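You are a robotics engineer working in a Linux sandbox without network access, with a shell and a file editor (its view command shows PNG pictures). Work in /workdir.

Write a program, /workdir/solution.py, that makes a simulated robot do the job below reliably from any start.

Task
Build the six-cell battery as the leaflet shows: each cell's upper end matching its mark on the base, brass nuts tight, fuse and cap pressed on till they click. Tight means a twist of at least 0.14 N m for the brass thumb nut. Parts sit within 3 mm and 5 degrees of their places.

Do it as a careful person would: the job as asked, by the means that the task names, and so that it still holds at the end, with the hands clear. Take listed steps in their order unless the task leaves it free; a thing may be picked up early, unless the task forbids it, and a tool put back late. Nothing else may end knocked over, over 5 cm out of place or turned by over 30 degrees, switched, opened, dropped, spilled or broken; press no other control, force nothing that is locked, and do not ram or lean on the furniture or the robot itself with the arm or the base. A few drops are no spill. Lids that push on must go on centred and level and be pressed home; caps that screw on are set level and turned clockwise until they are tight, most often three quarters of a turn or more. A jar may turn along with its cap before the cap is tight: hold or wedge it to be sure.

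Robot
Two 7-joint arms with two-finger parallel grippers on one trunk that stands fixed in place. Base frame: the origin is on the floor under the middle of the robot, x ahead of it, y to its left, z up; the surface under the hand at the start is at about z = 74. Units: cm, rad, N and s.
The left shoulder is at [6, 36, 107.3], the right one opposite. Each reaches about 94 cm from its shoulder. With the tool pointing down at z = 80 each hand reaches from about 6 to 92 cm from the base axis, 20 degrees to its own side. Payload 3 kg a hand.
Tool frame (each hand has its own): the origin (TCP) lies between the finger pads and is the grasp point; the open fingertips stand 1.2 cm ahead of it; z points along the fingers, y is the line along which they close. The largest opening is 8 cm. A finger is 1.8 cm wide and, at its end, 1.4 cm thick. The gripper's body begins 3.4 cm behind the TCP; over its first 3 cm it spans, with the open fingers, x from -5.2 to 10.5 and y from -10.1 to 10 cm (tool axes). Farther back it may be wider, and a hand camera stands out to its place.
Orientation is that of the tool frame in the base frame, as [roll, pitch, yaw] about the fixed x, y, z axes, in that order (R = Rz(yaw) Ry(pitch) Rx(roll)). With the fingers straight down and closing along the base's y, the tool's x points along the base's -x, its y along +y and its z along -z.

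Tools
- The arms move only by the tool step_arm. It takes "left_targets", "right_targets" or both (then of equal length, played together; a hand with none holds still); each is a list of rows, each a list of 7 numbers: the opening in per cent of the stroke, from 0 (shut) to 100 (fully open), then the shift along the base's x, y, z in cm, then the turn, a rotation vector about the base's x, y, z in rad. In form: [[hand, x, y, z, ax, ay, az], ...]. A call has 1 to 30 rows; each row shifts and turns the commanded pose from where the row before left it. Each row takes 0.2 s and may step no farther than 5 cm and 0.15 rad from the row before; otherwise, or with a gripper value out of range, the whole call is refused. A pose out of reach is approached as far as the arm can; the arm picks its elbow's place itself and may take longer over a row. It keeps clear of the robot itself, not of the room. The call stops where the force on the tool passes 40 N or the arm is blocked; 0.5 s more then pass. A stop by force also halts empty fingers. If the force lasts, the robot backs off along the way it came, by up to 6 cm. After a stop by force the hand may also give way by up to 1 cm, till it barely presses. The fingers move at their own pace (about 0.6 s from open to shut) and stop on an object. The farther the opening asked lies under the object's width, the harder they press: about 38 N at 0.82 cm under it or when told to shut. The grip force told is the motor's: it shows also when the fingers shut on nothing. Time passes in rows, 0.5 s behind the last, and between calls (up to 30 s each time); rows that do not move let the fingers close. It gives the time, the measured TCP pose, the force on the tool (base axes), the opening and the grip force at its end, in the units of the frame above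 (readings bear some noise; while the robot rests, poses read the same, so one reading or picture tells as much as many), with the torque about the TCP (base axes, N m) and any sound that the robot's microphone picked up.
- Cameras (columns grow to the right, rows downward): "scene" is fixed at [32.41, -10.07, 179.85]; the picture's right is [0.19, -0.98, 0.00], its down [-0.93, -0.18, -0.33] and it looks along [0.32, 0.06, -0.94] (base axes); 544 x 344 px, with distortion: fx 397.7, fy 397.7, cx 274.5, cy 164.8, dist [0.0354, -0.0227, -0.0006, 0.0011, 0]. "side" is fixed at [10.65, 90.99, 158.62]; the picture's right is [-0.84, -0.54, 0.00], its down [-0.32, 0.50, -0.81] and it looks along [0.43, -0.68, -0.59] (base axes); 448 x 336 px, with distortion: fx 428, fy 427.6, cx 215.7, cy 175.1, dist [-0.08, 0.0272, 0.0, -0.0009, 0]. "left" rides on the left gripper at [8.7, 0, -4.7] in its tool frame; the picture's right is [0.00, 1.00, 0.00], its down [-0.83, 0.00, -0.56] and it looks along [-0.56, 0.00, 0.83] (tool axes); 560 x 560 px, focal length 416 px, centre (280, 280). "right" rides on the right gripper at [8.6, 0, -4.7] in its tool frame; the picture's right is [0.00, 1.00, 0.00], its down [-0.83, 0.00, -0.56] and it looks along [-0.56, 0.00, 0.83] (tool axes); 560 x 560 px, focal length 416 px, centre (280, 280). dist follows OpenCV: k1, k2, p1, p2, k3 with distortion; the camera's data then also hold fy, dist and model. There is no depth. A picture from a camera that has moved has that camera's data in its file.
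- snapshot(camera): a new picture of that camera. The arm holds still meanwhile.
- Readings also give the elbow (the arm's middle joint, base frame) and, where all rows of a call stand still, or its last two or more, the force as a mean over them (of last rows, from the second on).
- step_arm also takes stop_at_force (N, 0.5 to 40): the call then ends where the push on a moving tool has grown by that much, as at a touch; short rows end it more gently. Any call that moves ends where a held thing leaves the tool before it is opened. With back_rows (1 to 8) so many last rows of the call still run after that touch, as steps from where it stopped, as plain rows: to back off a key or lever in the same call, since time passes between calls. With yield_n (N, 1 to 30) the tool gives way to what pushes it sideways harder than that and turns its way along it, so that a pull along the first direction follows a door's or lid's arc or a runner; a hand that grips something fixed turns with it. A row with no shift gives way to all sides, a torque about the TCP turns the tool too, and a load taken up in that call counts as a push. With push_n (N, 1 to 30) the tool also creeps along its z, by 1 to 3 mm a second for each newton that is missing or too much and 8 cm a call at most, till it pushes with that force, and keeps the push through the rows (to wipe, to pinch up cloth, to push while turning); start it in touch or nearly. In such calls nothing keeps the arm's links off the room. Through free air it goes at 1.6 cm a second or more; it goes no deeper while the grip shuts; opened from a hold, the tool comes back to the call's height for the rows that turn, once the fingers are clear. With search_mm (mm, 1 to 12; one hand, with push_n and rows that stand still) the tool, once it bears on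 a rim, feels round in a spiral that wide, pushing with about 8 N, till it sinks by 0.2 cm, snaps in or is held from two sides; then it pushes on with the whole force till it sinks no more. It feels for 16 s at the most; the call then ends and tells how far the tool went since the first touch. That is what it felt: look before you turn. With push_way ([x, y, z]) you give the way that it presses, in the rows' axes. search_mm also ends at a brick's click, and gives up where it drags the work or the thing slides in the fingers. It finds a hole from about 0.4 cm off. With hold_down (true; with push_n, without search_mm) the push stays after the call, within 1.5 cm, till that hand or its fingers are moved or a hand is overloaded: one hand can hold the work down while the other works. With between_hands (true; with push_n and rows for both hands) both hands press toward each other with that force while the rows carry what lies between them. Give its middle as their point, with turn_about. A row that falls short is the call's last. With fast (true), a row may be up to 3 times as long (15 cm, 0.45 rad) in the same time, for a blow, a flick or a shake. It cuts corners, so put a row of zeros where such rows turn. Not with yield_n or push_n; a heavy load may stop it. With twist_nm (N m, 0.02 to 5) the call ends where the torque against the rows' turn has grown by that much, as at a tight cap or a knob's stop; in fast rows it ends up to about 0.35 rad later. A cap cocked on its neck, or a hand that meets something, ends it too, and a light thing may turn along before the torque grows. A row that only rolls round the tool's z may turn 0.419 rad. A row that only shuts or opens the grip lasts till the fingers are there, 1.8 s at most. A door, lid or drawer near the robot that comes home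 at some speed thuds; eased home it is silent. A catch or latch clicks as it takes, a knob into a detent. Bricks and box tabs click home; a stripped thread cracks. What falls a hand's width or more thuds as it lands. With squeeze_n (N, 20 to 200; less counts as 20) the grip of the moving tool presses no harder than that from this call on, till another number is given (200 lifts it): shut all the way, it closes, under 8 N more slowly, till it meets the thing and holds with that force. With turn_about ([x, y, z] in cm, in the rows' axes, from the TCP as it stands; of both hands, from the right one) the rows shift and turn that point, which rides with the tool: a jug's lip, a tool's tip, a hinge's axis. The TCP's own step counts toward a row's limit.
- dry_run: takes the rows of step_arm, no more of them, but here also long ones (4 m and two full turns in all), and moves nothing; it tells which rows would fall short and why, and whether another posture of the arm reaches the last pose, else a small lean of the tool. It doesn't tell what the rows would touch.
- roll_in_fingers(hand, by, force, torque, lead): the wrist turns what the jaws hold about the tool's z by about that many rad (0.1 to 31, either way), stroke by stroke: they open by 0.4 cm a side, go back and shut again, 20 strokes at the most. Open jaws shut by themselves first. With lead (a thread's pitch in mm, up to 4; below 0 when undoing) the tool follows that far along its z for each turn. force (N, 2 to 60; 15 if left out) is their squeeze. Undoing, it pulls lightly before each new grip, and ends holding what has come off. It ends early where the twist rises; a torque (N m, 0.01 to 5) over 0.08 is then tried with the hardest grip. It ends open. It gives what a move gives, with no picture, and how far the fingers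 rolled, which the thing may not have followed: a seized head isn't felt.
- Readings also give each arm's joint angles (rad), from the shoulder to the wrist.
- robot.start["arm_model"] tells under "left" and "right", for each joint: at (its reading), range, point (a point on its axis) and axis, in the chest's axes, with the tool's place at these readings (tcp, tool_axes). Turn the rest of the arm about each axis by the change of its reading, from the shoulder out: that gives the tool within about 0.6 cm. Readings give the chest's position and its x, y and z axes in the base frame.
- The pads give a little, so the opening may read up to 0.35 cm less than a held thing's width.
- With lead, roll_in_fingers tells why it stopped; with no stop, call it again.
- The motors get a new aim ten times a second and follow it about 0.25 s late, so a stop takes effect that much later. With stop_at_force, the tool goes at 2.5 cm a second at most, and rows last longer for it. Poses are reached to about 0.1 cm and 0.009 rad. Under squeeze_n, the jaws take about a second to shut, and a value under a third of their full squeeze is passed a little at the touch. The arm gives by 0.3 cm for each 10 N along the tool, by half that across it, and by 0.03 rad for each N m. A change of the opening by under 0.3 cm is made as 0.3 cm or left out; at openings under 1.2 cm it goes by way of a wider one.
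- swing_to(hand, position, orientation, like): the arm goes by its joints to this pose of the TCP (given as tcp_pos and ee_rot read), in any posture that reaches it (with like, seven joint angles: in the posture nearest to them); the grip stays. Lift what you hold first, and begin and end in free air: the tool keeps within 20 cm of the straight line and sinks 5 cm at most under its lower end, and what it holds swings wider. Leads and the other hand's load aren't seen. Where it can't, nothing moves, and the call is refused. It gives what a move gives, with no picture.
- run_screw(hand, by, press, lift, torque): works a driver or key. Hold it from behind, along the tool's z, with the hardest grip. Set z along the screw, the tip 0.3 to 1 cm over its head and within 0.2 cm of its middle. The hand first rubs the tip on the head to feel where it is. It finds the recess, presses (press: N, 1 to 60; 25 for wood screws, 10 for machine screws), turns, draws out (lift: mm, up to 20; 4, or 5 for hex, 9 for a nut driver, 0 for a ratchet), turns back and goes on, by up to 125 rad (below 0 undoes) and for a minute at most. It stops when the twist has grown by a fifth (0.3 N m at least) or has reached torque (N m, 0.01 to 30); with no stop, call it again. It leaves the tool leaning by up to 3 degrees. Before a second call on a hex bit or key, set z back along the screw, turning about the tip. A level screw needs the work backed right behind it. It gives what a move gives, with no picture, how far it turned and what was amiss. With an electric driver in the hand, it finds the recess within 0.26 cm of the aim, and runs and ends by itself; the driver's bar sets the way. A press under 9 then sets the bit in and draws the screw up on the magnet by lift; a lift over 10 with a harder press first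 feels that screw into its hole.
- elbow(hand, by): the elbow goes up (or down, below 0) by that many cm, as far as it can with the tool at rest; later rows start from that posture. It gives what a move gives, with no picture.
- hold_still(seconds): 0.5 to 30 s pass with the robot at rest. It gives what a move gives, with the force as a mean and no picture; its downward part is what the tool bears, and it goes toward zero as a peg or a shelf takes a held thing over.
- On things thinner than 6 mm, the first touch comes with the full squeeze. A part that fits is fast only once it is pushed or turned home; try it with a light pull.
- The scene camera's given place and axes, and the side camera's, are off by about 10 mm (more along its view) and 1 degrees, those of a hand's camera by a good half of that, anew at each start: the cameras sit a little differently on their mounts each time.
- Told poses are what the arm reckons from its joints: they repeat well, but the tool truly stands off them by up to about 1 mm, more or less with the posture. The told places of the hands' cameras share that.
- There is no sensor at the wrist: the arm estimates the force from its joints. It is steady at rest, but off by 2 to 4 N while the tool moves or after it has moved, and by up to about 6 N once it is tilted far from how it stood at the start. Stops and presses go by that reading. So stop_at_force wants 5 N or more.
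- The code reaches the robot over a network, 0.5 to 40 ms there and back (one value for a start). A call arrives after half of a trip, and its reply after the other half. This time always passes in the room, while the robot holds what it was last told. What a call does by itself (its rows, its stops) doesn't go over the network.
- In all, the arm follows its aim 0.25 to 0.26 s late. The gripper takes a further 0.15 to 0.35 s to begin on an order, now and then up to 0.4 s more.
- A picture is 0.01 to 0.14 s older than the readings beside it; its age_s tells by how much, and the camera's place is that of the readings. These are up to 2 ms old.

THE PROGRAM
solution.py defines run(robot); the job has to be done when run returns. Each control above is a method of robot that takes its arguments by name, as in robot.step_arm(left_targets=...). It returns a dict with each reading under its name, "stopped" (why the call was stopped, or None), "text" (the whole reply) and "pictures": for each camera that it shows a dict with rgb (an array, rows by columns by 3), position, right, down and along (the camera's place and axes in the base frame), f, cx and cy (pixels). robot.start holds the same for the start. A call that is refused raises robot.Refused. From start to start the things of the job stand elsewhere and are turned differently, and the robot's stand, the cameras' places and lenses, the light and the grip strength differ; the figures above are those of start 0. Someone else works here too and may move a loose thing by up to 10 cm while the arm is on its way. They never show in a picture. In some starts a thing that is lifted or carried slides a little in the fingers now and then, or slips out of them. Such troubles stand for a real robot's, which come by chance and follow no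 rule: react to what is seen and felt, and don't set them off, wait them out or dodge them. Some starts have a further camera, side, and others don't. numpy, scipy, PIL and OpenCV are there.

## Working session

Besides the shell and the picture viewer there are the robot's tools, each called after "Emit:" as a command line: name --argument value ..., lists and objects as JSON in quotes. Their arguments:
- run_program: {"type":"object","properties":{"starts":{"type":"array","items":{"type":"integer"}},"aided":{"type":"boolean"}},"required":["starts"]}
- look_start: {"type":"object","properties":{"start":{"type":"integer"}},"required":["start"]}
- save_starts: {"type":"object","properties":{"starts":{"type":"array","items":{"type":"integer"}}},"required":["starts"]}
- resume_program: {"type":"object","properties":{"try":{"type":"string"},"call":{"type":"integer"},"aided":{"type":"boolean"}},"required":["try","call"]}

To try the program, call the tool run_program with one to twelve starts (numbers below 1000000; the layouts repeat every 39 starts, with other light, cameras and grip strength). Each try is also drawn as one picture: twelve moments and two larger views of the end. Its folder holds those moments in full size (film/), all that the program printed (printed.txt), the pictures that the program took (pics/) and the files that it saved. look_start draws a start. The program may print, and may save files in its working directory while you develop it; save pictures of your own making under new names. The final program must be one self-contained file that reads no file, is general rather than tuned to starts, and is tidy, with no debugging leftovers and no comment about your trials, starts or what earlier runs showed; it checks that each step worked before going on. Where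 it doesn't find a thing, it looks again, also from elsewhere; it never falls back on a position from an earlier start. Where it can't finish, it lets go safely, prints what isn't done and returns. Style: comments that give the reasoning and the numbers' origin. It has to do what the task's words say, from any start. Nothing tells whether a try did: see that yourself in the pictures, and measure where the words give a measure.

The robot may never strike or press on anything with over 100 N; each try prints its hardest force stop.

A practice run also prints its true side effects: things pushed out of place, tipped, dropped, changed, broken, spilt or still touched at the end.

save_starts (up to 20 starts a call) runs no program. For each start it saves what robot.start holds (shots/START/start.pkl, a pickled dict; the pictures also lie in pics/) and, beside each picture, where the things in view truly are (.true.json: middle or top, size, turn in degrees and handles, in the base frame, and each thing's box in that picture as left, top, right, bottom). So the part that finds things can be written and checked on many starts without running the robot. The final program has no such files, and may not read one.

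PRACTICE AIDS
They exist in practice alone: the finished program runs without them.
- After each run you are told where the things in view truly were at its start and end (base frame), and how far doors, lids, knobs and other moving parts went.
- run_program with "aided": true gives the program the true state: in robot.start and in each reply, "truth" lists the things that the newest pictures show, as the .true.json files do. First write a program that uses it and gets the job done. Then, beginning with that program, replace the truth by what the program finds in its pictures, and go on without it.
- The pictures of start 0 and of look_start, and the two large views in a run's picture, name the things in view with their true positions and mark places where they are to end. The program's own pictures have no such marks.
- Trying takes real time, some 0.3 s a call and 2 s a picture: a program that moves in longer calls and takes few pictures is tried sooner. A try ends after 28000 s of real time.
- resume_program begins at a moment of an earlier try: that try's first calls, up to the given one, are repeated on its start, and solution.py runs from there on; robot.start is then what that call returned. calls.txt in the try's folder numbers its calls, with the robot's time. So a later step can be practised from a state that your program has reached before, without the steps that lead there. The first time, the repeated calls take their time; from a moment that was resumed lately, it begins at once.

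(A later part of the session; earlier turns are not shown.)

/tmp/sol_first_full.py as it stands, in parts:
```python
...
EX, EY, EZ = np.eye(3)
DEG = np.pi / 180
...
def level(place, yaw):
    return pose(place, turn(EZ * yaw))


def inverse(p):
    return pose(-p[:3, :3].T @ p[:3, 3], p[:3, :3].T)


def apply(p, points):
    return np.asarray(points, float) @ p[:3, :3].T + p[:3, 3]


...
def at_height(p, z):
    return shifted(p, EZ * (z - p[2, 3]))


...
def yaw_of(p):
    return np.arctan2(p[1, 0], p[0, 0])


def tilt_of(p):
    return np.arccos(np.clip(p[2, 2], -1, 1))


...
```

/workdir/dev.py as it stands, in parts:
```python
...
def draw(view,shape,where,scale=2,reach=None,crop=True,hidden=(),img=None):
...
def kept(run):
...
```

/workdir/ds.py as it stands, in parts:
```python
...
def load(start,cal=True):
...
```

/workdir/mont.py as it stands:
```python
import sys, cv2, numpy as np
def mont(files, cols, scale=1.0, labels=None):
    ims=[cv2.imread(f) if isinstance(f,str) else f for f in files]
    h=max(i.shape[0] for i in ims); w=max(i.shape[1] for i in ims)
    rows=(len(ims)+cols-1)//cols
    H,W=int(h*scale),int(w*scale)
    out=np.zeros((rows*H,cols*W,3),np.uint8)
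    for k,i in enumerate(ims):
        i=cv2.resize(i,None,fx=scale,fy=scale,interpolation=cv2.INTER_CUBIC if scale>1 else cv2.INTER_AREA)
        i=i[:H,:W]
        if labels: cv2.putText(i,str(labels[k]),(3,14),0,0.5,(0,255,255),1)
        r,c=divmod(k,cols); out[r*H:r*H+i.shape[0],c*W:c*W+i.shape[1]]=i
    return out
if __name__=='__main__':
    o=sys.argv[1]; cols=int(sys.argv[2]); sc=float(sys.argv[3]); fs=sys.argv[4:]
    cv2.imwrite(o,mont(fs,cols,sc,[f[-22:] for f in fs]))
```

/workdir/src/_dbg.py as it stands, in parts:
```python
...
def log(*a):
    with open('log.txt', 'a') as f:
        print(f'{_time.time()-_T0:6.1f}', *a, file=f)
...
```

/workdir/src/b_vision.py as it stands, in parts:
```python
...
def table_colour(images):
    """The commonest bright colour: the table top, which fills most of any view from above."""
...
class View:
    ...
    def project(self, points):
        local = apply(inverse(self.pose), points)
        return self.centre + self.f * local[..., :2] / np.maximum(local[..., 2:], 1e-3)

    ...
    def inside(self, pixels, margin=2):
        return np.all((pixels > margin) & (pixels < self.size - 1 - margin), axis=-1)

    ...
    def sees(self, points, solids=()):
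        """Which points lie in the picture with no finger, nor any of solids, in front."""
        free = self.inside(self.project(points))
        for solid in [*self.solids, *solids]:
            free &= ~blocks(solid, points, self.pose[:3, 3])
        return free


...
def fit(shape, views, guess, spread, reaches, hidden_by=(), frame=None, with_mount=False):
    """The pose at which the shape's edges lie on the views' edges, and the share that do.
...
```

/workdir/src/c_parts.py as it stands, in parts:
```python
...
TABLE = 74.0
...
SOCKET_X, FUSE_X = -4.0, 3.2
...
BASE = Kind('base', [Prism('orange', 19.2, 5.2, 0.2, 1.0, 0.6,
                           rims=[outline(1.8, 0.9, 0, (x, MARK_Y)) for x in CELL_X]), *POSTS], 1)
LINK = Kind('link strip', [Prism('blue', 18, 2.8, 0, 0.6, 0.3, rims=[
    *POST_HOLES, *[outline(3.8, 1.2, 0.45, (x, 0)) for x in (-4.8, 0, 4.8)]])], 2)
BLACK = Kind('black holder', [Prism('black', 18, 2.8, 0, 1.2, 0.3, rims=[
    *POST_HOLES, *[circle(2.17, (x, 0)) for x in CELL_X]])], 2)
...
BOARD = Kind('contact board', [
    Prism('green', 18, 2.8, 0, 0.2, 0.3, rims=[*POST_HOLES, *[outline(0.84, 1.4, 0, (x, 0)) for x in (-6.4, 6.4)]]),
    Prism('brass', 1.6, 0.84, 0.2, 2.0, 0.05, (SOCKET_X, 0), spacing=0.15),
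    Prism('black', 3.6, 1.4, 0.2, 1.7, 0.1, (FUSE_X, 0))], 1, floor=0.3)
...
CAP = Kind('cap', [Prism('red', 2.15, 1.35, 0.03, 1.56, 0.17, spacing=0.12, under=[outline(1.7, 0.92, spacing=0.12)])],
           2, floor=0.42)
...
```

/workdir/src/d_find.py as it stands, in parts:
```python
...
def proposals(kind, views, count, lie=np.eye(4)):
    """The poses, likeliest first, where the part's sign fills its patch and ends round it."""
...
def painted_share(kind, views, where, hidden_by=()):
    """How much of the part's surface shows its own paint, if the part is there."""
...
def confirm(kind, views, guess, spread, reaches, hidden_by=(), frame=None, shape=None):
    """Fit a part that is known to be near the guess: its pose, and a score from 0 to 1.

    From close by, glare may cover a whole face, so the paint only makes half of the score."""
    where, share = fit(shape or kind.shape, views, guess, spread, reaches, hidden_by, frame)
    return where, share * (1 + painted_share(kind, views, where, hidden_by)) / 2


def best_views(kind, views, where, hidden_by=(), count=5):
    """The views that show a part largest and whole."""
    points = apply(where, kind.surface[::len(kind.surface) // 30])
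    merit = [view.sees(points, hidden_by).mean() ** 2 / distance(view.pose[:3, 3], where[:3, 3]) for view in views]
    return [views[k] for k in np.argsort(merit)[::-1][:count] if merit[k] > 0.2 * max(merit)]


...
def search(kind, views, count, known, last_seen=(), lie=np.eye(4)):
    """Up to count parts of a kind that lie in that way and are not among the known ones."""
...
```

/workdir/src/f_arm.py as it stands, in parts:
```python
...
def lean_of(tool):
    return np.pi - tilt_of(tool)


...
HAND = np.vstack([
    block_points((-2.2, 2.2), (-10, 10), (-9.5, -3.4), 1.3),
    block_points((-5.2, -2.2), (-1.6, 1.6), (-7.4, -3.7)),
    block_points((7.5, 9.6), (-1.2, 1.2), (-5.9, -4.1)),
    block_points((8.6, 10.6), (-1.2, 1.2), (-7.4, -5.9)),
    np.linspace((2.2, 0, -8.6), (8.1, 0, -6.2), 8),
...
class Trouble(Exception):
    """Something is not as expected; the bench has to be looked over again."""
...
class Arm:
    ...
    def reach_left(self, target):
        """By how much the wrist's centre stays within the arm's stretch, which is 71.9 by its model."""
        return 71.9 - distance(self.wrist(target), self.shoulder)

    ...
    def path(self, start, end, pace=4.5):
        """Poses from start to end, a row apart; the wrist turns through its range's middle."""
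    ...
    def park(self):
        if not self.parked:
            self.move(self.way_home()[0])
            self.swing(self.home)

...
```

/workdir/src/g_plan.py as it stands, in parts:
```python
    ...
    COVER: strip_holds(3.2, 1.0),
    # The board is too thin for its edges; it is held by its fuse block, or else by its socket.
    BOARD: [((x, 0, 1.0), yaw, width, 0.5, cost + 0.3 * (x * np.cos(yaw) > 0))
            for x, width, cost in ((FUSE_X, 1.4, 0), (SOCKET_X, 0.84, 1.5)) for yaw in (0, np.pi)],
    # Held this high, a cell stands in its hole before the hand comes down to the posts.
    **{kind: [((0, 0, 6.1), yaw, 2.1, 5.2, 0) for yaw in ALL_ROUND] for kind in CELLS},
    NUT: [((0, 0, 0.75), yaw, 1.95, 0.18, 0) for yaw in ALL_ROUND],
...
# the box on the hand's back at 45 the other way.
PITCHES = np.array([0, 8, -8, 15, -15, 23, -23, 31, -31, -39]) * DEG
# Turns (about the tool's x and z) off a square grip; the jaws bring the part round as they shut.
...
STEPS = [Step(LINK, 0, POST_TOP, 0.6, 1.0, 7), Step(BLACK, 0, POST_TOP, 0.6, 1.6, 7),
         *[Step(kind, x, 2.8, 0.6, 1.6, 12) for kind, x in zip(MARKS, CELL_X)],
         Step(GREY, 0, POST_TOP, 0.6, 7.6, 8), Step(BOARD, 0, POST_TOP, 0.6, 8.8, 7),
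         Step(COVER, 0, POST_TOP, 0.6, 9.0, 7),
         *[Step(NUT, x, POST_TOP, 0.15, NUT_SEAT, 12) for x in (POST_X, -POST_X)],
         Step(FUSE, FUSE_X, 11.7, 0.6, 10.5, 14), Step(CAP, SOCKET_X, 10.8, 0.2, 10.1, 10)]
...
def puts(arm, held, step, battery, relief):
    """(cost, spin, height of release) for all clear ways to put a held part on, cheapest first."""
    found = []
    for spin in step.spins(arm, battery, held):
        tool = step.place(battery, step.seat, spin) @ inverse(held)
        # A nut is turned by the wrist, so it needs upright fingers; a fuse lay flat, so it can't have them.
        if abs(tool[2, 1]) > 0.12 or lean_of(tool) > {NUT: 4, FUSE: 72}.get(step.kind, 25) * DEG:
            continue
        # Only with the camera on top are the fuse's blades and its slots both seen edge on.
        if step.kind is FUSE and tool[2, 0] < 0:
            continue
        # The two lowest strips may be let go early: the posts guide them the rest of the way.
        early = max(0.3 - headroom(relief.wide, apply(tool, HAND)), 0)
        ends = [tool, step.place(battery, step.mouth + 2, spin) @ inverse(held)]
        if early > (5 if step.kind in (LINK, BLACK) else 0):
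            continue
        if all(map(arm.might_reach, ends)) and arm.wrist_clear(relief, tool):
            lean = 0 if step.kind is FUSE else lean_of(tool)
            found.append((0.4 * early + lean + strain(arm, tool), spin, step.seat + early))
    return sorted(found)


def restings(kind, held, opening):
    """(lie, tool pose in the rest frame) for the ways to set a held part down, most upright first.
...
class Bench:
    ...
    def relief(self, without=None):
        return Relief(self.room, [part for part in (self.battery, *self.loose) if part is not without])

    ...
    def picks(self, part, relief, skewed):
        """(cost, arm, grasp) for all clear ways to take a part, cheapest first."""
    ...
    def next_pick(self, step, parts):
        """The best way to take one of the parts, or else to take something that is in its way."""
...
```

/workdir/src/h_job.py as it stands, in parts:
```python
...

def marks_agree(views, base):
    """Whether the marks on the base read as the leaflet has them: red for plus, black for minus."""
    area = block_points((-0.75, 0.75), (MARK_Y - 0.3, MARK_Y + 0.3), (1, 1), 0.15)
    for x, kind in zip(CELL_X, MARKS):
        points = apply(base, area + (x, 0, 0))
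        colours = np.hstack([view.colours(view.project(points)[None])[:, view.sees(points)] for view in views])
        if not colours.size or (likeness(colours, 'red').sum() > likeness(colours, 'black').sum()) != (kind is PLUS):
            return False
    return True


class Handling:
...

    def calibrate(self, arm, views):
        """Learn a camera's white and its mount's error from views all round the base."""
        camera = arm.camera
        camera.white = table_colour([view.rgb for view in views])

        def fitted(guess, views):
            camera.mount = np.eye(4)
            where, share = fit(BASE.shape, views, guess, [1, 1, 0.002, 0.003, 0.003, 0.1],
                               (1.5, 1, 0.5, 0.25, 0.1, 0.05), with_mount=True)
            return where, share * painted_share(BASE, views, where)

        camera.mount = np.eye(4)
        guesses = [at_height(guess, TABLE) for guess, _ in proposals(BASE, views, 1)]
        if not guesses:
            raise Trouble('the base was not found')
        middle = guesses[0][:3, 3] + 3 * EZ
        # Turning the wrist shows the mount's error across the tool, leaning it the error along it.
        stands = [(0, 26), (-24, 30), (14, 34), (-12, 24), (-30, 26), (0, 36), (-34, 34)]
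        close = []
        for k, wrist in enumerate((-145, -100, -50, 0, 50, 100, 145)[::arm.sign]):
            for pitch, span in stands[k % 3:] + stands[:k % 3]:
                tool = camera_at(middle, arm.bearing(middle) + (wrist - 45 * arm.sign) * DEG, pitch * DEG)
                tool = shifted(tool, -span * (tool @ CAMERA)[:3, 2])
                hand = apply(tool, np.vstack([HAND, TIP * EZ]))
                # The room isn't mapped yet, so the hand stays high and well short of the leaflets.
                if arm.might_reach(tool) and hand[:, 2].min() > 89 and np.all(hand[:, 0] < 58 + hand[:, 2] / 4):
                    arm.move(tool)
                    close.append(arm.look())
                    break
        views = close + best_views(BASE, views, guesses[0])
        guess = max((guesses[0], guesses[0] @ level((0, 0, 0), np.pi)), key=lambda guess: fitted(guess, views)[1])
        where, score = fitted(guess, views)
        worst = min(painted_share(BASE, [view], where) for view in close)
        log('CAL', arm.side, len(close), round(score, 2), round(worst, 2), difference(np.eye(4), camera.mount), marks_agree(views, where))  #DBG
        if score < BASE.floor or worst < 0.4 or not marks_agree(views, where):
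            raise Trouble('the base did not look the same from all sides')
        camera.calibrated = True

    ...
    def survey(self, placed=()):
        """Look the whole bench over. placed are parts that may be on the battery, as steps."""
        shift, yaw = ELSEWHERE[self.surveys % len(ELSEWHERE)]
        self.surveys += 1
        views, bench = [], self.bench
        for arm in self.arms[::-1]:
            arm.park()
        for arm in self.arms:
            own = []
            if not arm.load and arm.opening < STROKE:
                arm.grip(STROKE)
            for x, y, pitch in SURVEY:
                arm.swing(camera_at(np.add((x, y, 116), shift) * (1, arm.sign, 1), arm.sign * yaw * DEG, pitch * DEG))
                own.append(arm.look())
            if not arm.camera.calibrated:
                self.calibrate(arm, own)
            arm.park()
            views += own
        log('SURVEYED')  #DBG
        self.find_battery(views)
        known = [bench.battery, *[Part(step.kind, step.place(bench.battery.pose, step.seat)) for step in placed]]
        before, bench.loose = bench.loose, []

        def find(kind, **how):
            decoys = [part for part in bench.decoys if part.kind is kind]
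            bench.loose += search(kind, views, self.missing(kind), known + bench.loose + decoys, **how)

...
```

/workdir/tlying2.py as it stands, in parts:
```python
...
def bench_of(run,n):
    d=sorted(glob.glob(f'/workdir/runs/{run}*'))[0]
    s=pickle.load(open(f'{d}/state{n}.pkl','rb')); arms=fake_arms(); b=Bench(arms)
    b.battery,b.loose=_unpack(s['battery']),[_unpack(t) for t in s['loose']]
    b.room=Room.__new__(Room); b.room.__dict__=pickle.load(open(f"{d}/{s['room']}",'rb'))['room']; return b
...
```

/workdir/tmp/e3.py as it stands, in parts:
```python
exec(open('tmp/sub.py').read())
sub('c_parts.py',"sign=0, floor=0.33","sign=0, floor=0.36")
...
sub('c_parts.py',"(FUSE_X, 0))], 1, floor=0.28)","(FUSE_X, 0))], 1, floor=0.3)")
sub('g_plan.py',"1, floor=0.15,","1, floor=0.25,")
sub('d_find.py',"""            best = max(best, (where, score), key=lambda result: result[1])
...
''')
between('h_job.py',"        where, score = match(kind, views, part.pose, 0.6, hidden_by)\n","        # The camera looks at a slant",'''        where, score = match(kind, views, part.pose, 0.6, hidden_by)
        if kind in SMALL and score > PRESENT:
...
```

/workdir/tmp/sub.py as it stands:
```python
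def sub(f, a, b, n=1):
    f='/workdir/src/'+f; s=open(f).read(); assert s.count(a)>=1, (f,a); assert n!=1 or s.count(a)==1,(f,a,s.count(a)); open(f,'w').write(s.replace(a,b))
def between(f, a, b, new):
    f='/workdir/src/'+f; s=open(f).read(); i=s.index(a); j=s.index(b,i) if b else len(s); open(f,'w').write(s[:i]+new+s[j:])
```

```bash
cd /workdir && for d in runs/0[123]*; do [ -f $d/log.txt ] || continue; python3 - $d <<'EOF'
import sys,re
d=sys.argv[1]; L=open(d+'/log.txt').read().splitlines()
idx=[i for i,l in enumerate(L) if re.search(r'PUT \w+ cap',l)]
if idx:
    out=[]
    for l in L[idx[0]:]:
        if 'heard' in l or 'stop_at_force' in l and 'stopped in' in l:
            m=re.search(r"\{(.*?)\} t=\S+ [LR]\[.*?, .*?, (.*?)\] F\[.*?, .*?, (.*?)\] w(\S+)",l)
            if m: out.append(f"({re.sub(r'.(left|right)_targets.: ','',m[1]).replace('stop_at_force','f')} z{m[2]} F{m[3]} w{m[4]}{' STOP' if 'stopped' in l else ''}{' '+l.split('heard:')[1][:6] if 'heard' in l else ''})")
        elif ' IN ' in l: out.append(l.split(None,1)[1])
    t=[re.search(r'red socket cap\[(.*?)\]y\S+?t(\d+)',l) for l in L[idx[0]:] if 'TRUTH' in l and 'red socket cap' in l]
    print(d[5:],' '.join(out[-5:])[:330],'=>',t and (t[-1][1],t[-1][2]))
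EOF
done
```

```text
035_start55 IN 10.94 False (11, 'f': 28 z86.86 F0.9 w2.11 STOP) IN 10.93 False (11, 'f': 28 z86.13 F19.3 w2.11  snap) IN 10.19 True => ('63.4, 8.0, 84.9', '0')
035_start60 (11, 'f': 28 z85.75 F15.6 w2.17  snap) IN 10.13 True => ('60.4, 3.8, 84.9', '0')
035_start62 (11, 'f': 28 z86.53 F3.3 w2.13 STOP) IN 10.95 False (11, 'f': 28 z85.84 F1.1 w2.13 STOP  snap ) IN 10.24 True => ('56.9, 10.9, 84.9', '0')
036_start56 (11, 'f': 28 z85.79 F21.5 w2.12  snap) IN 10.18 True => ('56.3, -11.9, 84.9', '0')
036_start57 (11, 'f': 28 z86.64 F5.0 w1.36 STOP) IN 10.83 False (11, 'f': 28 z85.94 F2.0 w1.36 STOP  snap ) ('hand': 'left' z107.89 F-0.1 w1.33  pop, ) (11, 'f': 28 z86.09 F2.1 w1.33 STOP  snap ) => ('39.9, 49.9, 108.5', '33')
036_start58 (11, 'f': 28 z85.73 F20.1 w1.34  snap) IN 10.17 True => ('49.8, 1.1, 84.9', '0')
036_start59 (11, 'f': 28 z85.99 F22.7 w1.35  snap) IN 10.27 True => ('69.2, 9.0, 84.9', '0')
036_start61 (11, 'f': 28 z85.79 F20.3 w2.12  snap) IN 10.21 True => ('63.4, 6.5, 84.9', '0')
036_start63 (11, 'f': 28 z85.66 F21.5 w2.16  snap) IN 10.23 True => ('69.3, 4.1, 84.9', '0')
036_start64 (30 z92.39 F-1.4 w0.0 STOP  thud ) (4, 'f': 7 z78.17 F-0.4 w3.4 STOP) => ('95.8, -34.5, 74.9', '85')
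036_start65 (11, 'f': 28 z86.47 F-3.0 w2.13 STOP  snap ) IN 10.75 True (3, 'f': 6 z76.01 F0.5 w2.1 STOP) => ('56.0, -0.1, 74.8', '0')
036_start68 (11, 'f': 28 z85.88 F19.9 w1.32  snap) IN 10.16 True => ('50.0, 13.6, 84.9', '0')
038_start40 (8, 'f': 10 z85.94 F1.6 w2.13 STOP) IN 10.33 False (1 z85.94 F0.4 w3.42  snap) (9, 'f': 20 z87.1 F0.4 w0.0 STOP) => ('47.4, 0.6, 85.1', '0')
038_start60 (8, 'f': 10 z85.87 F2.6 w2.15 STOP) IN 10.29 False (9, 'f': 20 z86.97 F15.5 w0.0  snap) => ('62.7, 6.5, 84.9', '0')
```

```bash
cd /workdir && ./lg 036_start65 | awk '/PUT .* cap/{p=1} p' | grep -v "picture\|STATE\|DRY" | cut -c1-250 | sed -E 's/ J\[[^]]*\]//' | awk '/AT /{q=1} q' | head -16; echo; ./lg 036_start57 | awk '/IN 10.83/{p=1} p' | grep -v "picture\|STATE\|DRY" | sed -E 's/ J\[[^]]*\]//' | cut -c1-250 | awk '/AT /{q=1} q' | head -12; grep -h "heard" runs/03[5-8]*/log.txt | sed -E 's/.*heard: //; s/ \/.*//; s/ \|.*//' | sort | uniq -c
```

```text
 987.0 AT [-4.307  0.026 11.234 -3.707  0.022 11.234]
 998.3     +'left': 11, 'stop_at_force': 28} t=828.4 L[38.85, -3.41, 86.47] F[0.0, 2.9, -3.0] w2.13 | heard: snap / stopped in row 10 (left hand): the force on the tool changed by as much as was asked; the comma
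 998.9 HELD cap 0.62 0 [ 0.012 -0.     0.047  0.     0.    -0.001]
 998.9 IN 10.75 True
1004.1     +'left': 4} t=829.8 L[38.76, -3.51, 88.17] F[0.3, -1.5, -7.0] w2.1 | 
1004.2 PUT left cap (0, 0) (0.0, 10.1)
1009.6     +'left': 2} t=831.5 L[37.48, 2.35, 90.2] F[-0.9, -1.0, -10.1] w2.1 | 
1019.1     +'left': 3} t=833.4 L[39.94, -9.34, 90.16] F[-1.0, -0.4, -8.7] w2.1 | 
1022.7 LOCATE 2 0.03 0.01 [38.498 -8.147 74.   ] [ 0.459 -1.295 -0.    -0.    -0.    -0.013]
1022.7 TROUBLE the battery is no longer where it was
1026.7 TRUTH base[40.7, -13.2, 83.1]y-78t0 link strip[40.7, -13.2, 79.0]y-77t0 black cell holder[40.7, -13.1, 79.9]y-78t0 grey cell holder[40.7, -13.2, 85.9]y102t0 contact board[40.6, -13.3, 87.9]y-78t0 cover[40.6, -13.2, 87.6]y-78t0 cell[41.5, -16.7
1032.1     +'left': 3} t=835.5 L[39.86, -9.29, 100.1] F[-1.6, -1.2, -7.7] w2.1 | 
1065.8     +swing_to {'hand': 'left'} t=838.4 L[39.97, 50.06, 110.03] F[0.3, -0.7, -7.4] w2.1 | 
1076.5     +swing_to {'hand': 'left'} t=840.3 L[42.64, 29.3, 105.9] F[-0.9, 1.6, -8.0] w2.1 | 
1083.6     +swing_to {'hand': 'left'} t=841.7 L[42.57, 15.28, 105.93] F[1.3, 0.1, -9.3] w2.1 | 
1092.5     +swing_to {'hand': 'left'} t=843.7 L[42.57, 1.36, 105.84] F[0.5, -0.3, -8.2] w2.1 | 

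1499.8 AT [-3.8   -0.005 11.222 -4.4   -0.004 11.226]
1508.4     +'left': 11, 'stop_at_force': 28} t=1183.4 L[57.24, -1.09, 85.94] F[2.8, 1.8, 2.0] w1.36 | heard: snap / stops so far: 1, the hardest at 40 N / stopped in row 10 (left hand): the force on the tool passed its limit at 40 N (the readings are
1509.4 HELD cap 0.17 27 [ 0.     0.006  0.025  0.    -0.     0.001]
1509.4 TROUBLE the cap could not be made out in the fingers
1511.0 TRUTH base[61.2, -3.3, 79.4]y-29t0 link strip[61.2, -3.3, 75.3]y-29t0 black cell holder[61.2, -3.4, 76.2]y-29t0 grey cell holder[61.2, -3.4, 82.2]y151t0 contact board[61.2, -3.4, 83.8]y-29t0 cover[61.2, -3.3, 83.5]y-29t0 cell[55.9, -0.4, 79.1]
1520.2     +'left': 4} t=1185.1 L[57.24, -1.01, 99.84] F[3.9, 0.4, -6.1] w1.36
1537.6     +swing_to {'hand': 'left'} t=1188.5 L[40.0, 50.06, 110.0] F[1.8, -0.7, -8.4] w1.33
1545.9     +swing_to {'hand': 'left'} t=1190.1 L[49.65, 46.45, 113.84] F[1.4, 1.2, -6.4] w1.33
1552.0     +swing_to {'hand': 'left'} t=1191.4 L[49.78, 32.43, 113.89] F[3.4, 0.7, -8.3] w1.33
1557.9     +swing_to {'hand': 'left'} t=1192.6 L[49.71, 18.44, 113.85] F[2.6, 0.7, -6.5] w1.33
1565.2     +swing_to {'hand': 'left'} t=1194.1 L[57.85, 17.27, 110.87] F[2.7, 0.5, -8.5] w1.33
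1570.9     +swing_to {'hand': 'left'} t=1195.5 L[57.84, 31.42, 110.8] F[3.2, -0.3, -8.4] w1.33
      1 pop, thud, thud
     28 snap
     11 thud
```

```bash
cd /workdir && ./lg 036_start65 | grep "1026.7 TRUTH" | grep -o "base\[[^ ]* [^ ]* [^ ]*\|red socket cap.*\|purple fuse[^r]*"; ./lg 036_start57 | grep "1511.0 TRUTH" | grep -o "base\[[^ ]* [^ ]* [^ ]*\|red socket cap.*\|purple fuse[^r]*"; grep -h "TRUTH" runs/03[5-8]*/log.txt | grep -o "purple fuse\[[^]]*\]" | awk '{print $NF}' | sort | uniq -c | tail -12;  grep -h "TRUTH" runs/03[5-8]*/log.txt | grep -o "socket cap\[[^]]*\]" | awk '{print $NF}' | sort | uniq -c | tail; ls runs/038_start40/film; ./lg 038_start40 | grep -n "picture" | tail -4
```

```text
base[40.7, -13.2, 83.1]y-78t0
purple fuse[41.3, -16.4, 89.0]y102t0 
red socket cap[39.8, -9.4, 89.0]y-78t0
base[61.2, -3.3, 79.4]y-29t0
purple fuse[64.0, -4.9, 84.9]y151t0 
red socket cap[57.7, -1.4, 85.0]y151t1
      3 104.6]
    112 74.4]
      6 74.9]
     12 75.0]
      6 75.4]
      6 76.5]
     36 84.9]
      1 89.0]
      7 74.7]
    155 74.8]
      6 74.9]
      6 75.1]
      1 75.3]
      2 76.5]
     21 84.9]
      1 85.0]
      2 85.1]
      1 89.0]
00_0s.png
01_86s.png
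02_232s.png
03_385s.png
04_639s.png
05_834s.png
06_1115s.png
07_1418s.png
08_1630s.png
09_1669s.png
10_1805s.png
11_1848s.png
2049:1691.4     picture 470 right
2051:1692.3     picture 471 right
2060:1699.9     picture 472 right
2062:1700.6     picture 473 right
```

```bash
cd /workdir && cat > tmp/cal50.py <<'EOF'
from dev import *
V=kept('038_start50')
print([(i,v.side) for i,v in enumerate(V[:34])])
own=V[16:25]; close=V[25:32]
cam=own[0].camera; cam.mount=np.eye(4)
for g,c in proposals(BASE,own,3): print(g[:3,3],yaw_of(g)/DEG,c)
g=[at_height(g,TABLE) for g,_ in proposals(BASE,own,1)][0]
ims=[draw(v,BASE.shape,g,1,crop=False) for v in own+close]
cv2.imwrite('pics/a.png',mont(ims,6,0.5,[str(i) for i in range(len(ims))]))
EOF
PYTHONPATH=$PYTHONPATH:/workdir python3 tmp/cal50.py
```

```text
[(0, 'left'), (1, 'left'), (2, 'left'), (3, 'left'), (4, 'left'), (5, 'left'), (6, 'left'), (7, 'left'), (8, 'left'), (9, 'left'), (10, 'left'), (11, 'left'), (12, 'left'), (13, 'left'), (14, 'left'), (15, 'left'), (16, 'right'), (17, 'right'), (18, 'right'), (19, 'right'), (20, 'right'), (21, 'right'), (22, 'right'), (23, 'right'), (24, 'right'), (25, 'right'), (26, 'right'), (27, 'right'), (28, 'right'), (29, 'right'), (30, 'right'), (31, 'right'), (32, 'left'), (33, 'left')]
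[62.1 -4.5 74. ] 15.517606951459797 0.55357194
[39.9 12.6 74. ] 89.22623997089384 0.42149305
[92.4 -9.  75.4] 85.34683823302889 0.39707386
```

```bash
cd /workdir && python3 - <<'EOF'
exec(open('tmp/sub.py').read())
between('h_job.py',"    def calibrate(self, arm, views):","        middle = guesses[0][:3, 3] + 3 * EZ",'''    def calibrate(self, arm, views, base):
        """Learn the error of a camera's mount from views all round the base."""
        camera = arm.camera

        def fitted(guess, views):
            camera.mount = np.eye(4)
            where, share = fit(BASE.shape, views, guess, [1, 1, 0.002, 0.003, 0.003, 0.1],
                               (1.5, 1, 0.5, 0.25, 0.1, 0.05), with_mount=True)
            return where, share * painted_share(BASE, views, where)

''')
sub('h_job.py',"middle = guesses[0][:3, 3] + 3 * EZ","middle = base[:3, 3] + 3 * EZ")
sub('h_job.py',"""        views = close + best_views(BASE, views, guesses[0])
        guess = max((guesses[0], guesses[0] @ level((0, 0, 0), np.pi)), key=lambda guess: fitted(guess, views)[1])
""","""        arm.park()
        views = close + best_views(BASE, [view for view in views if view.camera is camera], base)
        guess = max((base, base @ level((0, 0, 0), np.pi)), key=lambda guess: fitted(guess, views)[1])
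""")
sub('h_job.py',"""            if not arm.camera.calibrated:
                self.calibrate(arm, own)
            arm.park()
            views += own
""","""            arm.park()
            if not arm.camera.calibrated:
                arm.camera.white = table_colour([view.rgb for view in own])
            views += own
        for arm in self.arms:
            if not arm.camera.calibrated:
                self.calibrate(arm, views, rough_base(views))
""")
sub('h_job.py','''def marks_agree(views, base):''','''def rough_base(views):
    """The base's pose, give or take a half turn, from views whose cameras are not yet calibrated.

    The cover and the leaflet's pictures are of its colour, so its shape is fitted, to one view at a time."""
    found = []
    for guess, _ in proposals(BASE, views, 3):
        fits = [confirm(BASE, [view], at_height(guess, TABLE), [1, 1, 1, 0.01, 0.01, 0.1], (1.5, 1, 0.5, 0.25, 0.1))
                for view in best_views(BASE, views, guess)]
        if fits:
            where = max(fits, key=lambda fit: fit[1])[0]
            found.append((level((*where[:2, 3], TABLE), yaw_of(where)), np.mean([score for _, score in fits])))
    log('ROUGH', [(w[:2, 3], round(s, 2)) for w, s in found])  #DBG
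    if not found:
        raise Trouble('the base was not found')
    return max(found, key=lambda fit: fit[1])[0]


def marks_agree(views, base):''')
sub('g_plan.py',"""        if early > (5 if step.kind in (LINK, BLACK) else 0):
            continue
""","""        if early > (5 if step.kind in (LINK, BLACK) else 0):
            continue
        # The cap's catch begins 2.5 mm over its seat; a click from there would lock it that high.
        early += 0.25 * (step.kind is CAP)
""")
EOF
cat > tmp/rough.py <<'EOF'
from dev import *
import time
def log(*a): print(*a)
for d in sorted(glob.glob('runs/03[568]*')):
    run=os.path.basename(d); V=kept(run); V=V[:9]+V[16:25]
    for v in V: v.camera.mount=np.eye(4)
    t=time.time(); print(run,end=' '); b=rough_base(V)
EOF
PYTHONPATH=$PYTHONPATH:/workdir python3 tmp/rough.py 2>&1 | sed 's/np.float64//g; s/array//g' | cut -c1-170; cat why.py
```

```text
035_start55 035_start56 035_start57 035_start58 035_start59 035_start60 035_start61 035_start62 036_start55 036_start56 036_start57 036_start58 036_start59 036_start61 03
from tlying2 import *
import collections
def why(b,p):
    relief=b.relief(p); C=collections.Counter()
    for sk in (False,True):
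        for g in grasps(p,sk):
            able=[a for a in b.arms if a.might_reach(g.tool)]
            hand,fing=apply(g.tool,HAND),apply(g.tool,finger_points(g.opening))
            C[sk,'reach' if not able else '', 'hand' if headroom(relief.wide,hand)<0.3 else '', 'fing' if headroom(relief.narrow,fing)<-0.15 else '', 'appr' if crowding(relief,g.tool@pose((0,0,-3)),g.opening) is None else '']+=1
    print(p.kind.name,p.middle,'axis',p.pose[:3,2],'yaw',round(yaw_of(p.pose)/DEG)); [print('   ',k,v) for k,v in sorted(C.items())]
def plot(b,name='pics/a.png',without=None):
    r=b.relief(without); im=np.dstack([np.clip(r.narrow*20,0,255),np.clip(r.clutter*40,0,255),b.room.bare*60]).astype(np.uint8)
    if without is not None: im[map_cells(without.points)]=(0,0,255)
    return im[::-1,::-1].copy()
if __name__=='__main__':
    ims=[]
    for run in sys.argv[1:]:
        seen=set()
        for k,l in pics_before(run,'TROUBLE there is no way'):
            t=float(l.split()[0]); n=[x.split()[2] for x in loglines(run) if ' STATE ' in x and float(x.split()[0])>=t]
            if not n: continue
            b=bench_of(run,n[0]); name=l.split('take the ')[1]
            for p in b.loose:
                key=(name,*np.round(p.middle[:2]/3))
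                if p.kind.name==name and key not in seen and (p.kind not in CELLS or toppled(p.pose) or 1):
                    seen.add(key); print(run,n[0],b.battery.middle,round(yaw_of(b.battery.pose)/DEG)); why(b,p); ims.append(plot(b,without=p))
    cv2.imwrite('pics/a.png',mont(ims,3,1.3))
```

```bash
cd /workdir && cat > tmp/rough.py <<'EOF'
import dev
from dev import *
import time
dev.log=lambda *a: print(*a)
for d in sorted(glob.glob('runs/03[68]*')):
    run=os.path.basename(d)
    try: V=kept(run)
    except Exception as e: continue
    V=[v for v in V if v.side=='left'][:9]+[v for v in V if v.side=='right'][:9]
    for v in V: v.camera.mount=np.eye(4)
    t=time.time(); print(run,end=' '); b=rough_base(V); del V
EOF
PYTHONPATH=$PYTHONPATH:/workdir python3 tmp/rough.py 2>&1 | sed 's/np.float64//g; s/array//g' | cut -c1-170; python3 why.py 038_start39; python3 - <<'EOF'
import sys; sys.path.insert(0,'/workdir')
from dev import *
import json
V=kept('038_start39')[:32]
c=np.array([85,18.9,75.3])
out=[]
for v in V:
    p=v.project(c)
    if v.inside(p,40) and v.sees(c[None])[0]:
        x,y=p.astype(int); im=cv2.copyMakeBorder(v.rgb[:,:,::-1],120,120,120,120,0)[y:y+240,x:x+240]; out.append(cv2.resize(im,None,fx=2,fy=2,interpolation=cv2.INTER_CUBIC)[::-1,::-1].copy())
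cv2.imwrite('pics/b.png',mont(out[:6],3,1.0))
print([t for t in json.load(open(glob.glob('shots/39/pics/*scene.true.json')[0])) if 'contact' in str(t) or 'tray' in str(t)])
EOF
```

```text
036_start55 ROUGH [(([63.865,  4.547]), (0.62)), (([45.994,  0.504]), (0.12)), (([63.647, 10.349]), (0.23))]
036_start56 ROUGH [(([71.825, 16.193]), (0.78)), (([75.666, 37.156]), (0.31)), (([71.46 ,  9.085]), (0.27))]
036_start57 ROUGH [(([61.588, -3.751]), (0.65)), (([71.033, 22.059]), (0.28)), (([66.258, -6.253]), (0.19))]
036_start58 ROUGH [(([53.784, -0.928]), (0.63)), (([66.564, 21.184]), (0.25)), (([47.909,  1.428]), (0.17))]
036_start59 ROUGH [(([68.616,  4.971]), (0.68)), (([76.747, 26.613]), (0.25)), (([77.343, 32.947]), (0.16))]
036_start61 ROUGH [(([64.892,  5.417]), (0.61)), (([65.986, 26.917]), (0.25)), (([58.954,  4.737]), (0.17))]
036_start63 ROUGH [(([69.186,  3.407]), (0.84)), (([43.308,  9.863]), (0.19)), (([74.146,  2.763]), (0.33))]
036_start64 ROUGH [(([66.125,  0.863]), (0.66)), (([41.356,  0.231]), (0.2)), (([66.866, -4.847]), (0.17))]
036_start65 ROUGH [(([40.365, -8.312]), (0.58)), (([66.228, 22.357]), (0.29)), (([38.006, -2.755]), (0.22))]
036_start66 ROUGH [(([64.786, -0.549]), (0.64)), (([64.334, 22.363]), (0.22)), (([67.518, -6.357]), (0.22))]
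036_start67 ROUGH [(([69.836, -5.117]), (0.68)), (([70.759, 16.322]), (0.33)), (([69.292,  1.975]), (0.17))]
036_start68 ROUGH [(([66.626, 11.872]), (0.88)), (([65.497, 31.043]), (0.28)), (([61.7  , 11.214]), (0.3))]
038_start39 ROUGH [(([73.238, -0.649]), (0.64)), (([71.517, 22.366]), (0.24)), (([72.873, -6.728]), (0.22))]
038_start40 ROUGH [(([43.485, -0.858]), (0.66)), (([69.044, 18.392]), (0.2)), (([37.425, -1.779]), (0.36))]
038_start50 ROUGH [(([39.976, 14.179]), (0.66)), (([62.74 , -5.327]), (0.12)), (([40.002,  8.808]), (0.27))]
038_start60 ROUGH [(([68.76 ,  3.431]), (0.6)), (([64.739, 22.319]), (0.25)), (([73.46 ,  1.687]), (0.25))]
038_start39 589 [73.369 -0.931 74.552] -90
contact board [84.428 19.02  75.003] axis [ 0.576 -0.02   0.817] yaw 89
    (False, 'reach', 'hand', '', 'appr') 40
    (True, 'reach', '', '', '') 14
    (True, 'reach', 'hand', '', '') 49
    (True, 'reach', 'hand', '', 'appr') 105
[]
```

View /workdir/pics/b.png

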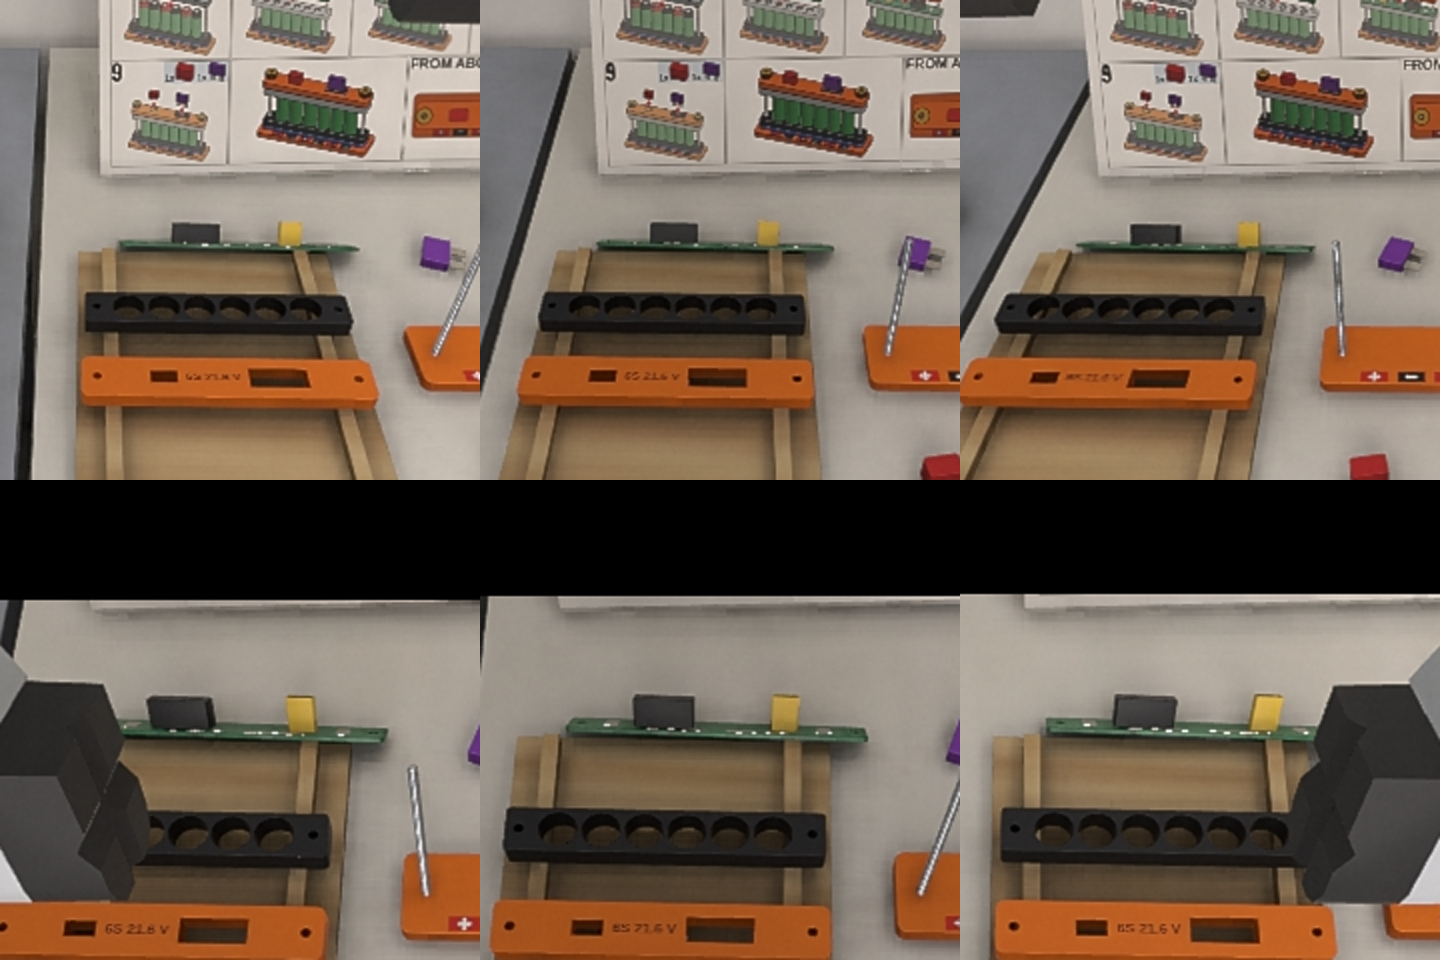

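View /workdir/pics/a.png

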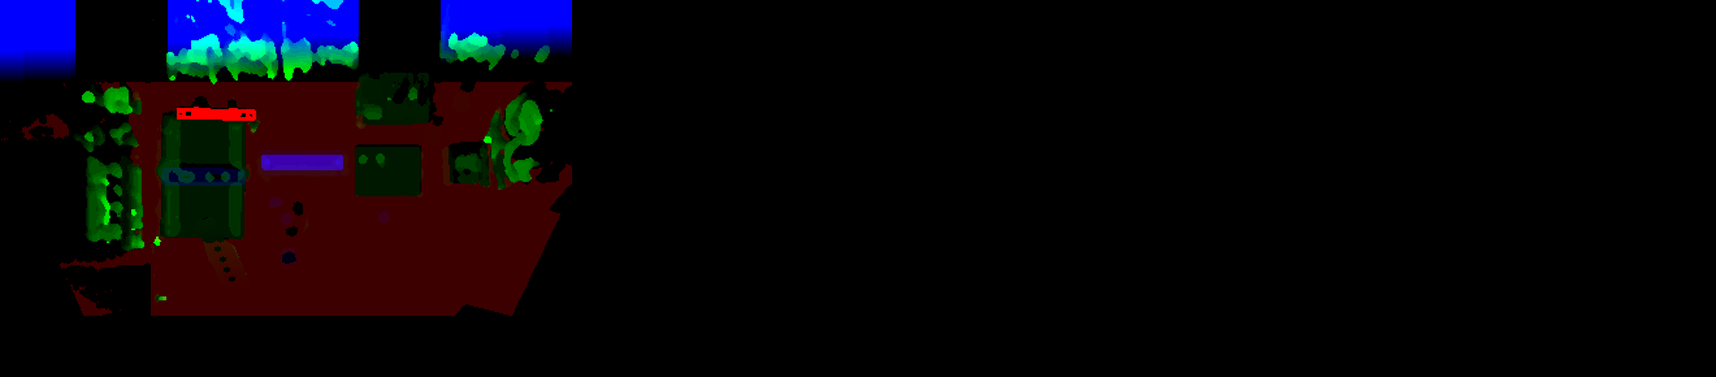

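```bash
cd /workdir && python3 - <<'EOF'
exec(open('tmp/sub.py').read())
sub('g_plan.py',"""    # The board is too thin for its edges; it is held by its fuse block, or else by its socket.
    BOARD: [((x, 0, 1.0), yaw, width, 0.5, cost + 0.3 * (x * np.cos(yaw) > 0))
            for x, width, cost in ((FUSE_X, 1.4, 0), (SOCKET_X, 0.84, 1.5)) for yaw in (0, np.pi)],
""","""    # The board is too thin for its edges; it is held by its fuse block, or else by its socket.
    # By their ends, these can be taken even if the board has rolled over far.
    BOARD: [((x, 0, 1.0), k * np.pi / 2, widths[k % 2], 0.5, cost + (0.3 * (x * (1 - k) > 0), 2)[k % 2])
            for x, widths, cost in ((FUSE_X, (1.4, 3.6), 0), (SOCKET_X, (0.84, 1.6), 1.5)) for k in range(4)],
""")
sub('g_plan.py',"PITCHES = np.array([0, 8, -8, 15, -15, 23, -23, 31, -31, -39]) * DEG","PITCHES = np.array([0, 8, -8, 15, -15, 23, -23, 31, -31, 39, -39, 48, -48]) * DEG")
EOF
python3 why.py 038_start39; cat > tmp/p39.py <<'EOF'
from tlying2 import *
b=bench_of('038_start39',589); p=[p for p in b.loose if p.kind is BOARD][0]
for sk in (False,True):
  print([(round(c,1),a.side,round(lean_of(g.tool)/DEG),round(lean_of(inverse(g.held))/DEG),round(g.width,1),round(a.reach_left(g.tool),1),round(g.bite,2)) for c,a,g in b.picks(p,b.relief(p),sk)[:6]])
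c,a,g=b.next_pick(STEPS[9],[p]); print(c)
for lie,tool in restings(BOARD,g.held,g.opening): print(tilt_of(lie)/DEG,lean_of(tool)/DEG,tool[:3,3],apply(tool,HAND)[:,2].min(), tilt_of(tool@g.held)/DEG)
EOF
PYTHONPATH=$PYTHONPATH:/workdir python3 tmp/p39.py | sed 's/np.float64//g'; cat tplan.py | head -60
```

```text
038_start39 589 [73.369 -0.931 74.552] -90
contact board [84.428 19.02  75.003] axis [ 0.576 -0.02   0.817] yaw 89
    (False, '', '', '', '') 6
    (False, 'reach', '', '', '') 15
    (False, 'reach', 'hand', '', '') 2
    (False, 'reach', 'hand', '', 'appr') 81
    (True, '', '', '', '') 26
    (True, 'reach', '', '', '') 111
    (True, 'reach', 'hand', '', '') 82
    (True, 'reach', 'hand', '', 'appr') 305
[((2.5), 'left', 4, 39, 3.6, 1.2, (1.5)), ((2.5), 'left', 13, 48, 3.6, 4.1, (1.5)), ((2.7), 'left', 4, 39, 3.6, 1.2, (1.5)), ((2.7), 'left', 13, 48, 3.6, 4.1, (1.5)), ((4.2), 'left', 13, 48, 1.6, 2.6, (1.5)), ((4.4), 'left', 13, 48, 1.6, 2.6, (1.5))]
[((3.2), 'left', 15, 48, 3.6, 4.4, (1.5)), ((3.3), 'left', 9, 39, 3.6, 1.5, (1.5)), ((3.3), 'left', 16, 48, 3.6, 3.4, (1.5)), ((3.5), 'left', 15, 48, 3.6, 4.4, (1.5)), ((3.5), 'left', 9, 39, 3.6, 1.5, (1.5)), ((3.5), 'left', 16, 48, 3.6, 3.4, (1.5))]
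4.472140025087203
0.0 32.999999999999986 [3.2   0.606 2.207] 0.41673017408934765 6.000000000000026
from ds import *
import time
class FakeRobot:
    class Refused(Exception): pass
    def dry_run(self,**k): return {'text':'every row is in reach'}
def fake_arms():
    out=[]
    for side in ('left','right'):
        a=Arm.__new__(Arm); a.side=side; a.sign=1 if side=='left' else -1; a.shoulder=np.array([6,36*a.sign,107.3]); a.opening=8
        a.aim=a.home=pose((40,50*a.sign,110),DOWN); a.rig=type('R',(),{'robot':FakeRobot()}); a.load=None; out.append(a)
    out[1].other,out[0].other=out
    return out
def room_of(s):
    f=f'/workdir/tmp/room{s}.pkl'
    if not os.path.exists(f):
        S,C=load(s); pickle.dump(Room(S['left']+S['right'],parts_of(s)).__dict__,open(f,'wb'))
    r=Room.__new__(Room); r.__dict__=pickle.load(open(f,'rb')); return r
if __name__=='__main__':
  arms=fake_arms()
  for s in [int(a) for a in sys.argv[1:]] or starts():
    P=parts_of(s); R=room_of(s); t0=time.time(); o=[]
    for p in P:
        rel=Relief(R,[q for q in P if q is not p]); k=picks(arms,p,rel); tag=''
        if not k: k=picks(arms,p,rel,True); tag='s'
        if not k:
            rel=Relief(R,P[:1]); k=picks(arms,p,rel) or picks(arms,p,rel,True); tag='B'
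        o.append(f"{p.kind.name[:4]} "+(f"{k[0][0]:.1f}{tag}" if k else f"NONE{p.middle[:2]}"))
    print(s,' '.join(o),f'{time.time()-t0:.0f}s',flush=True)
```

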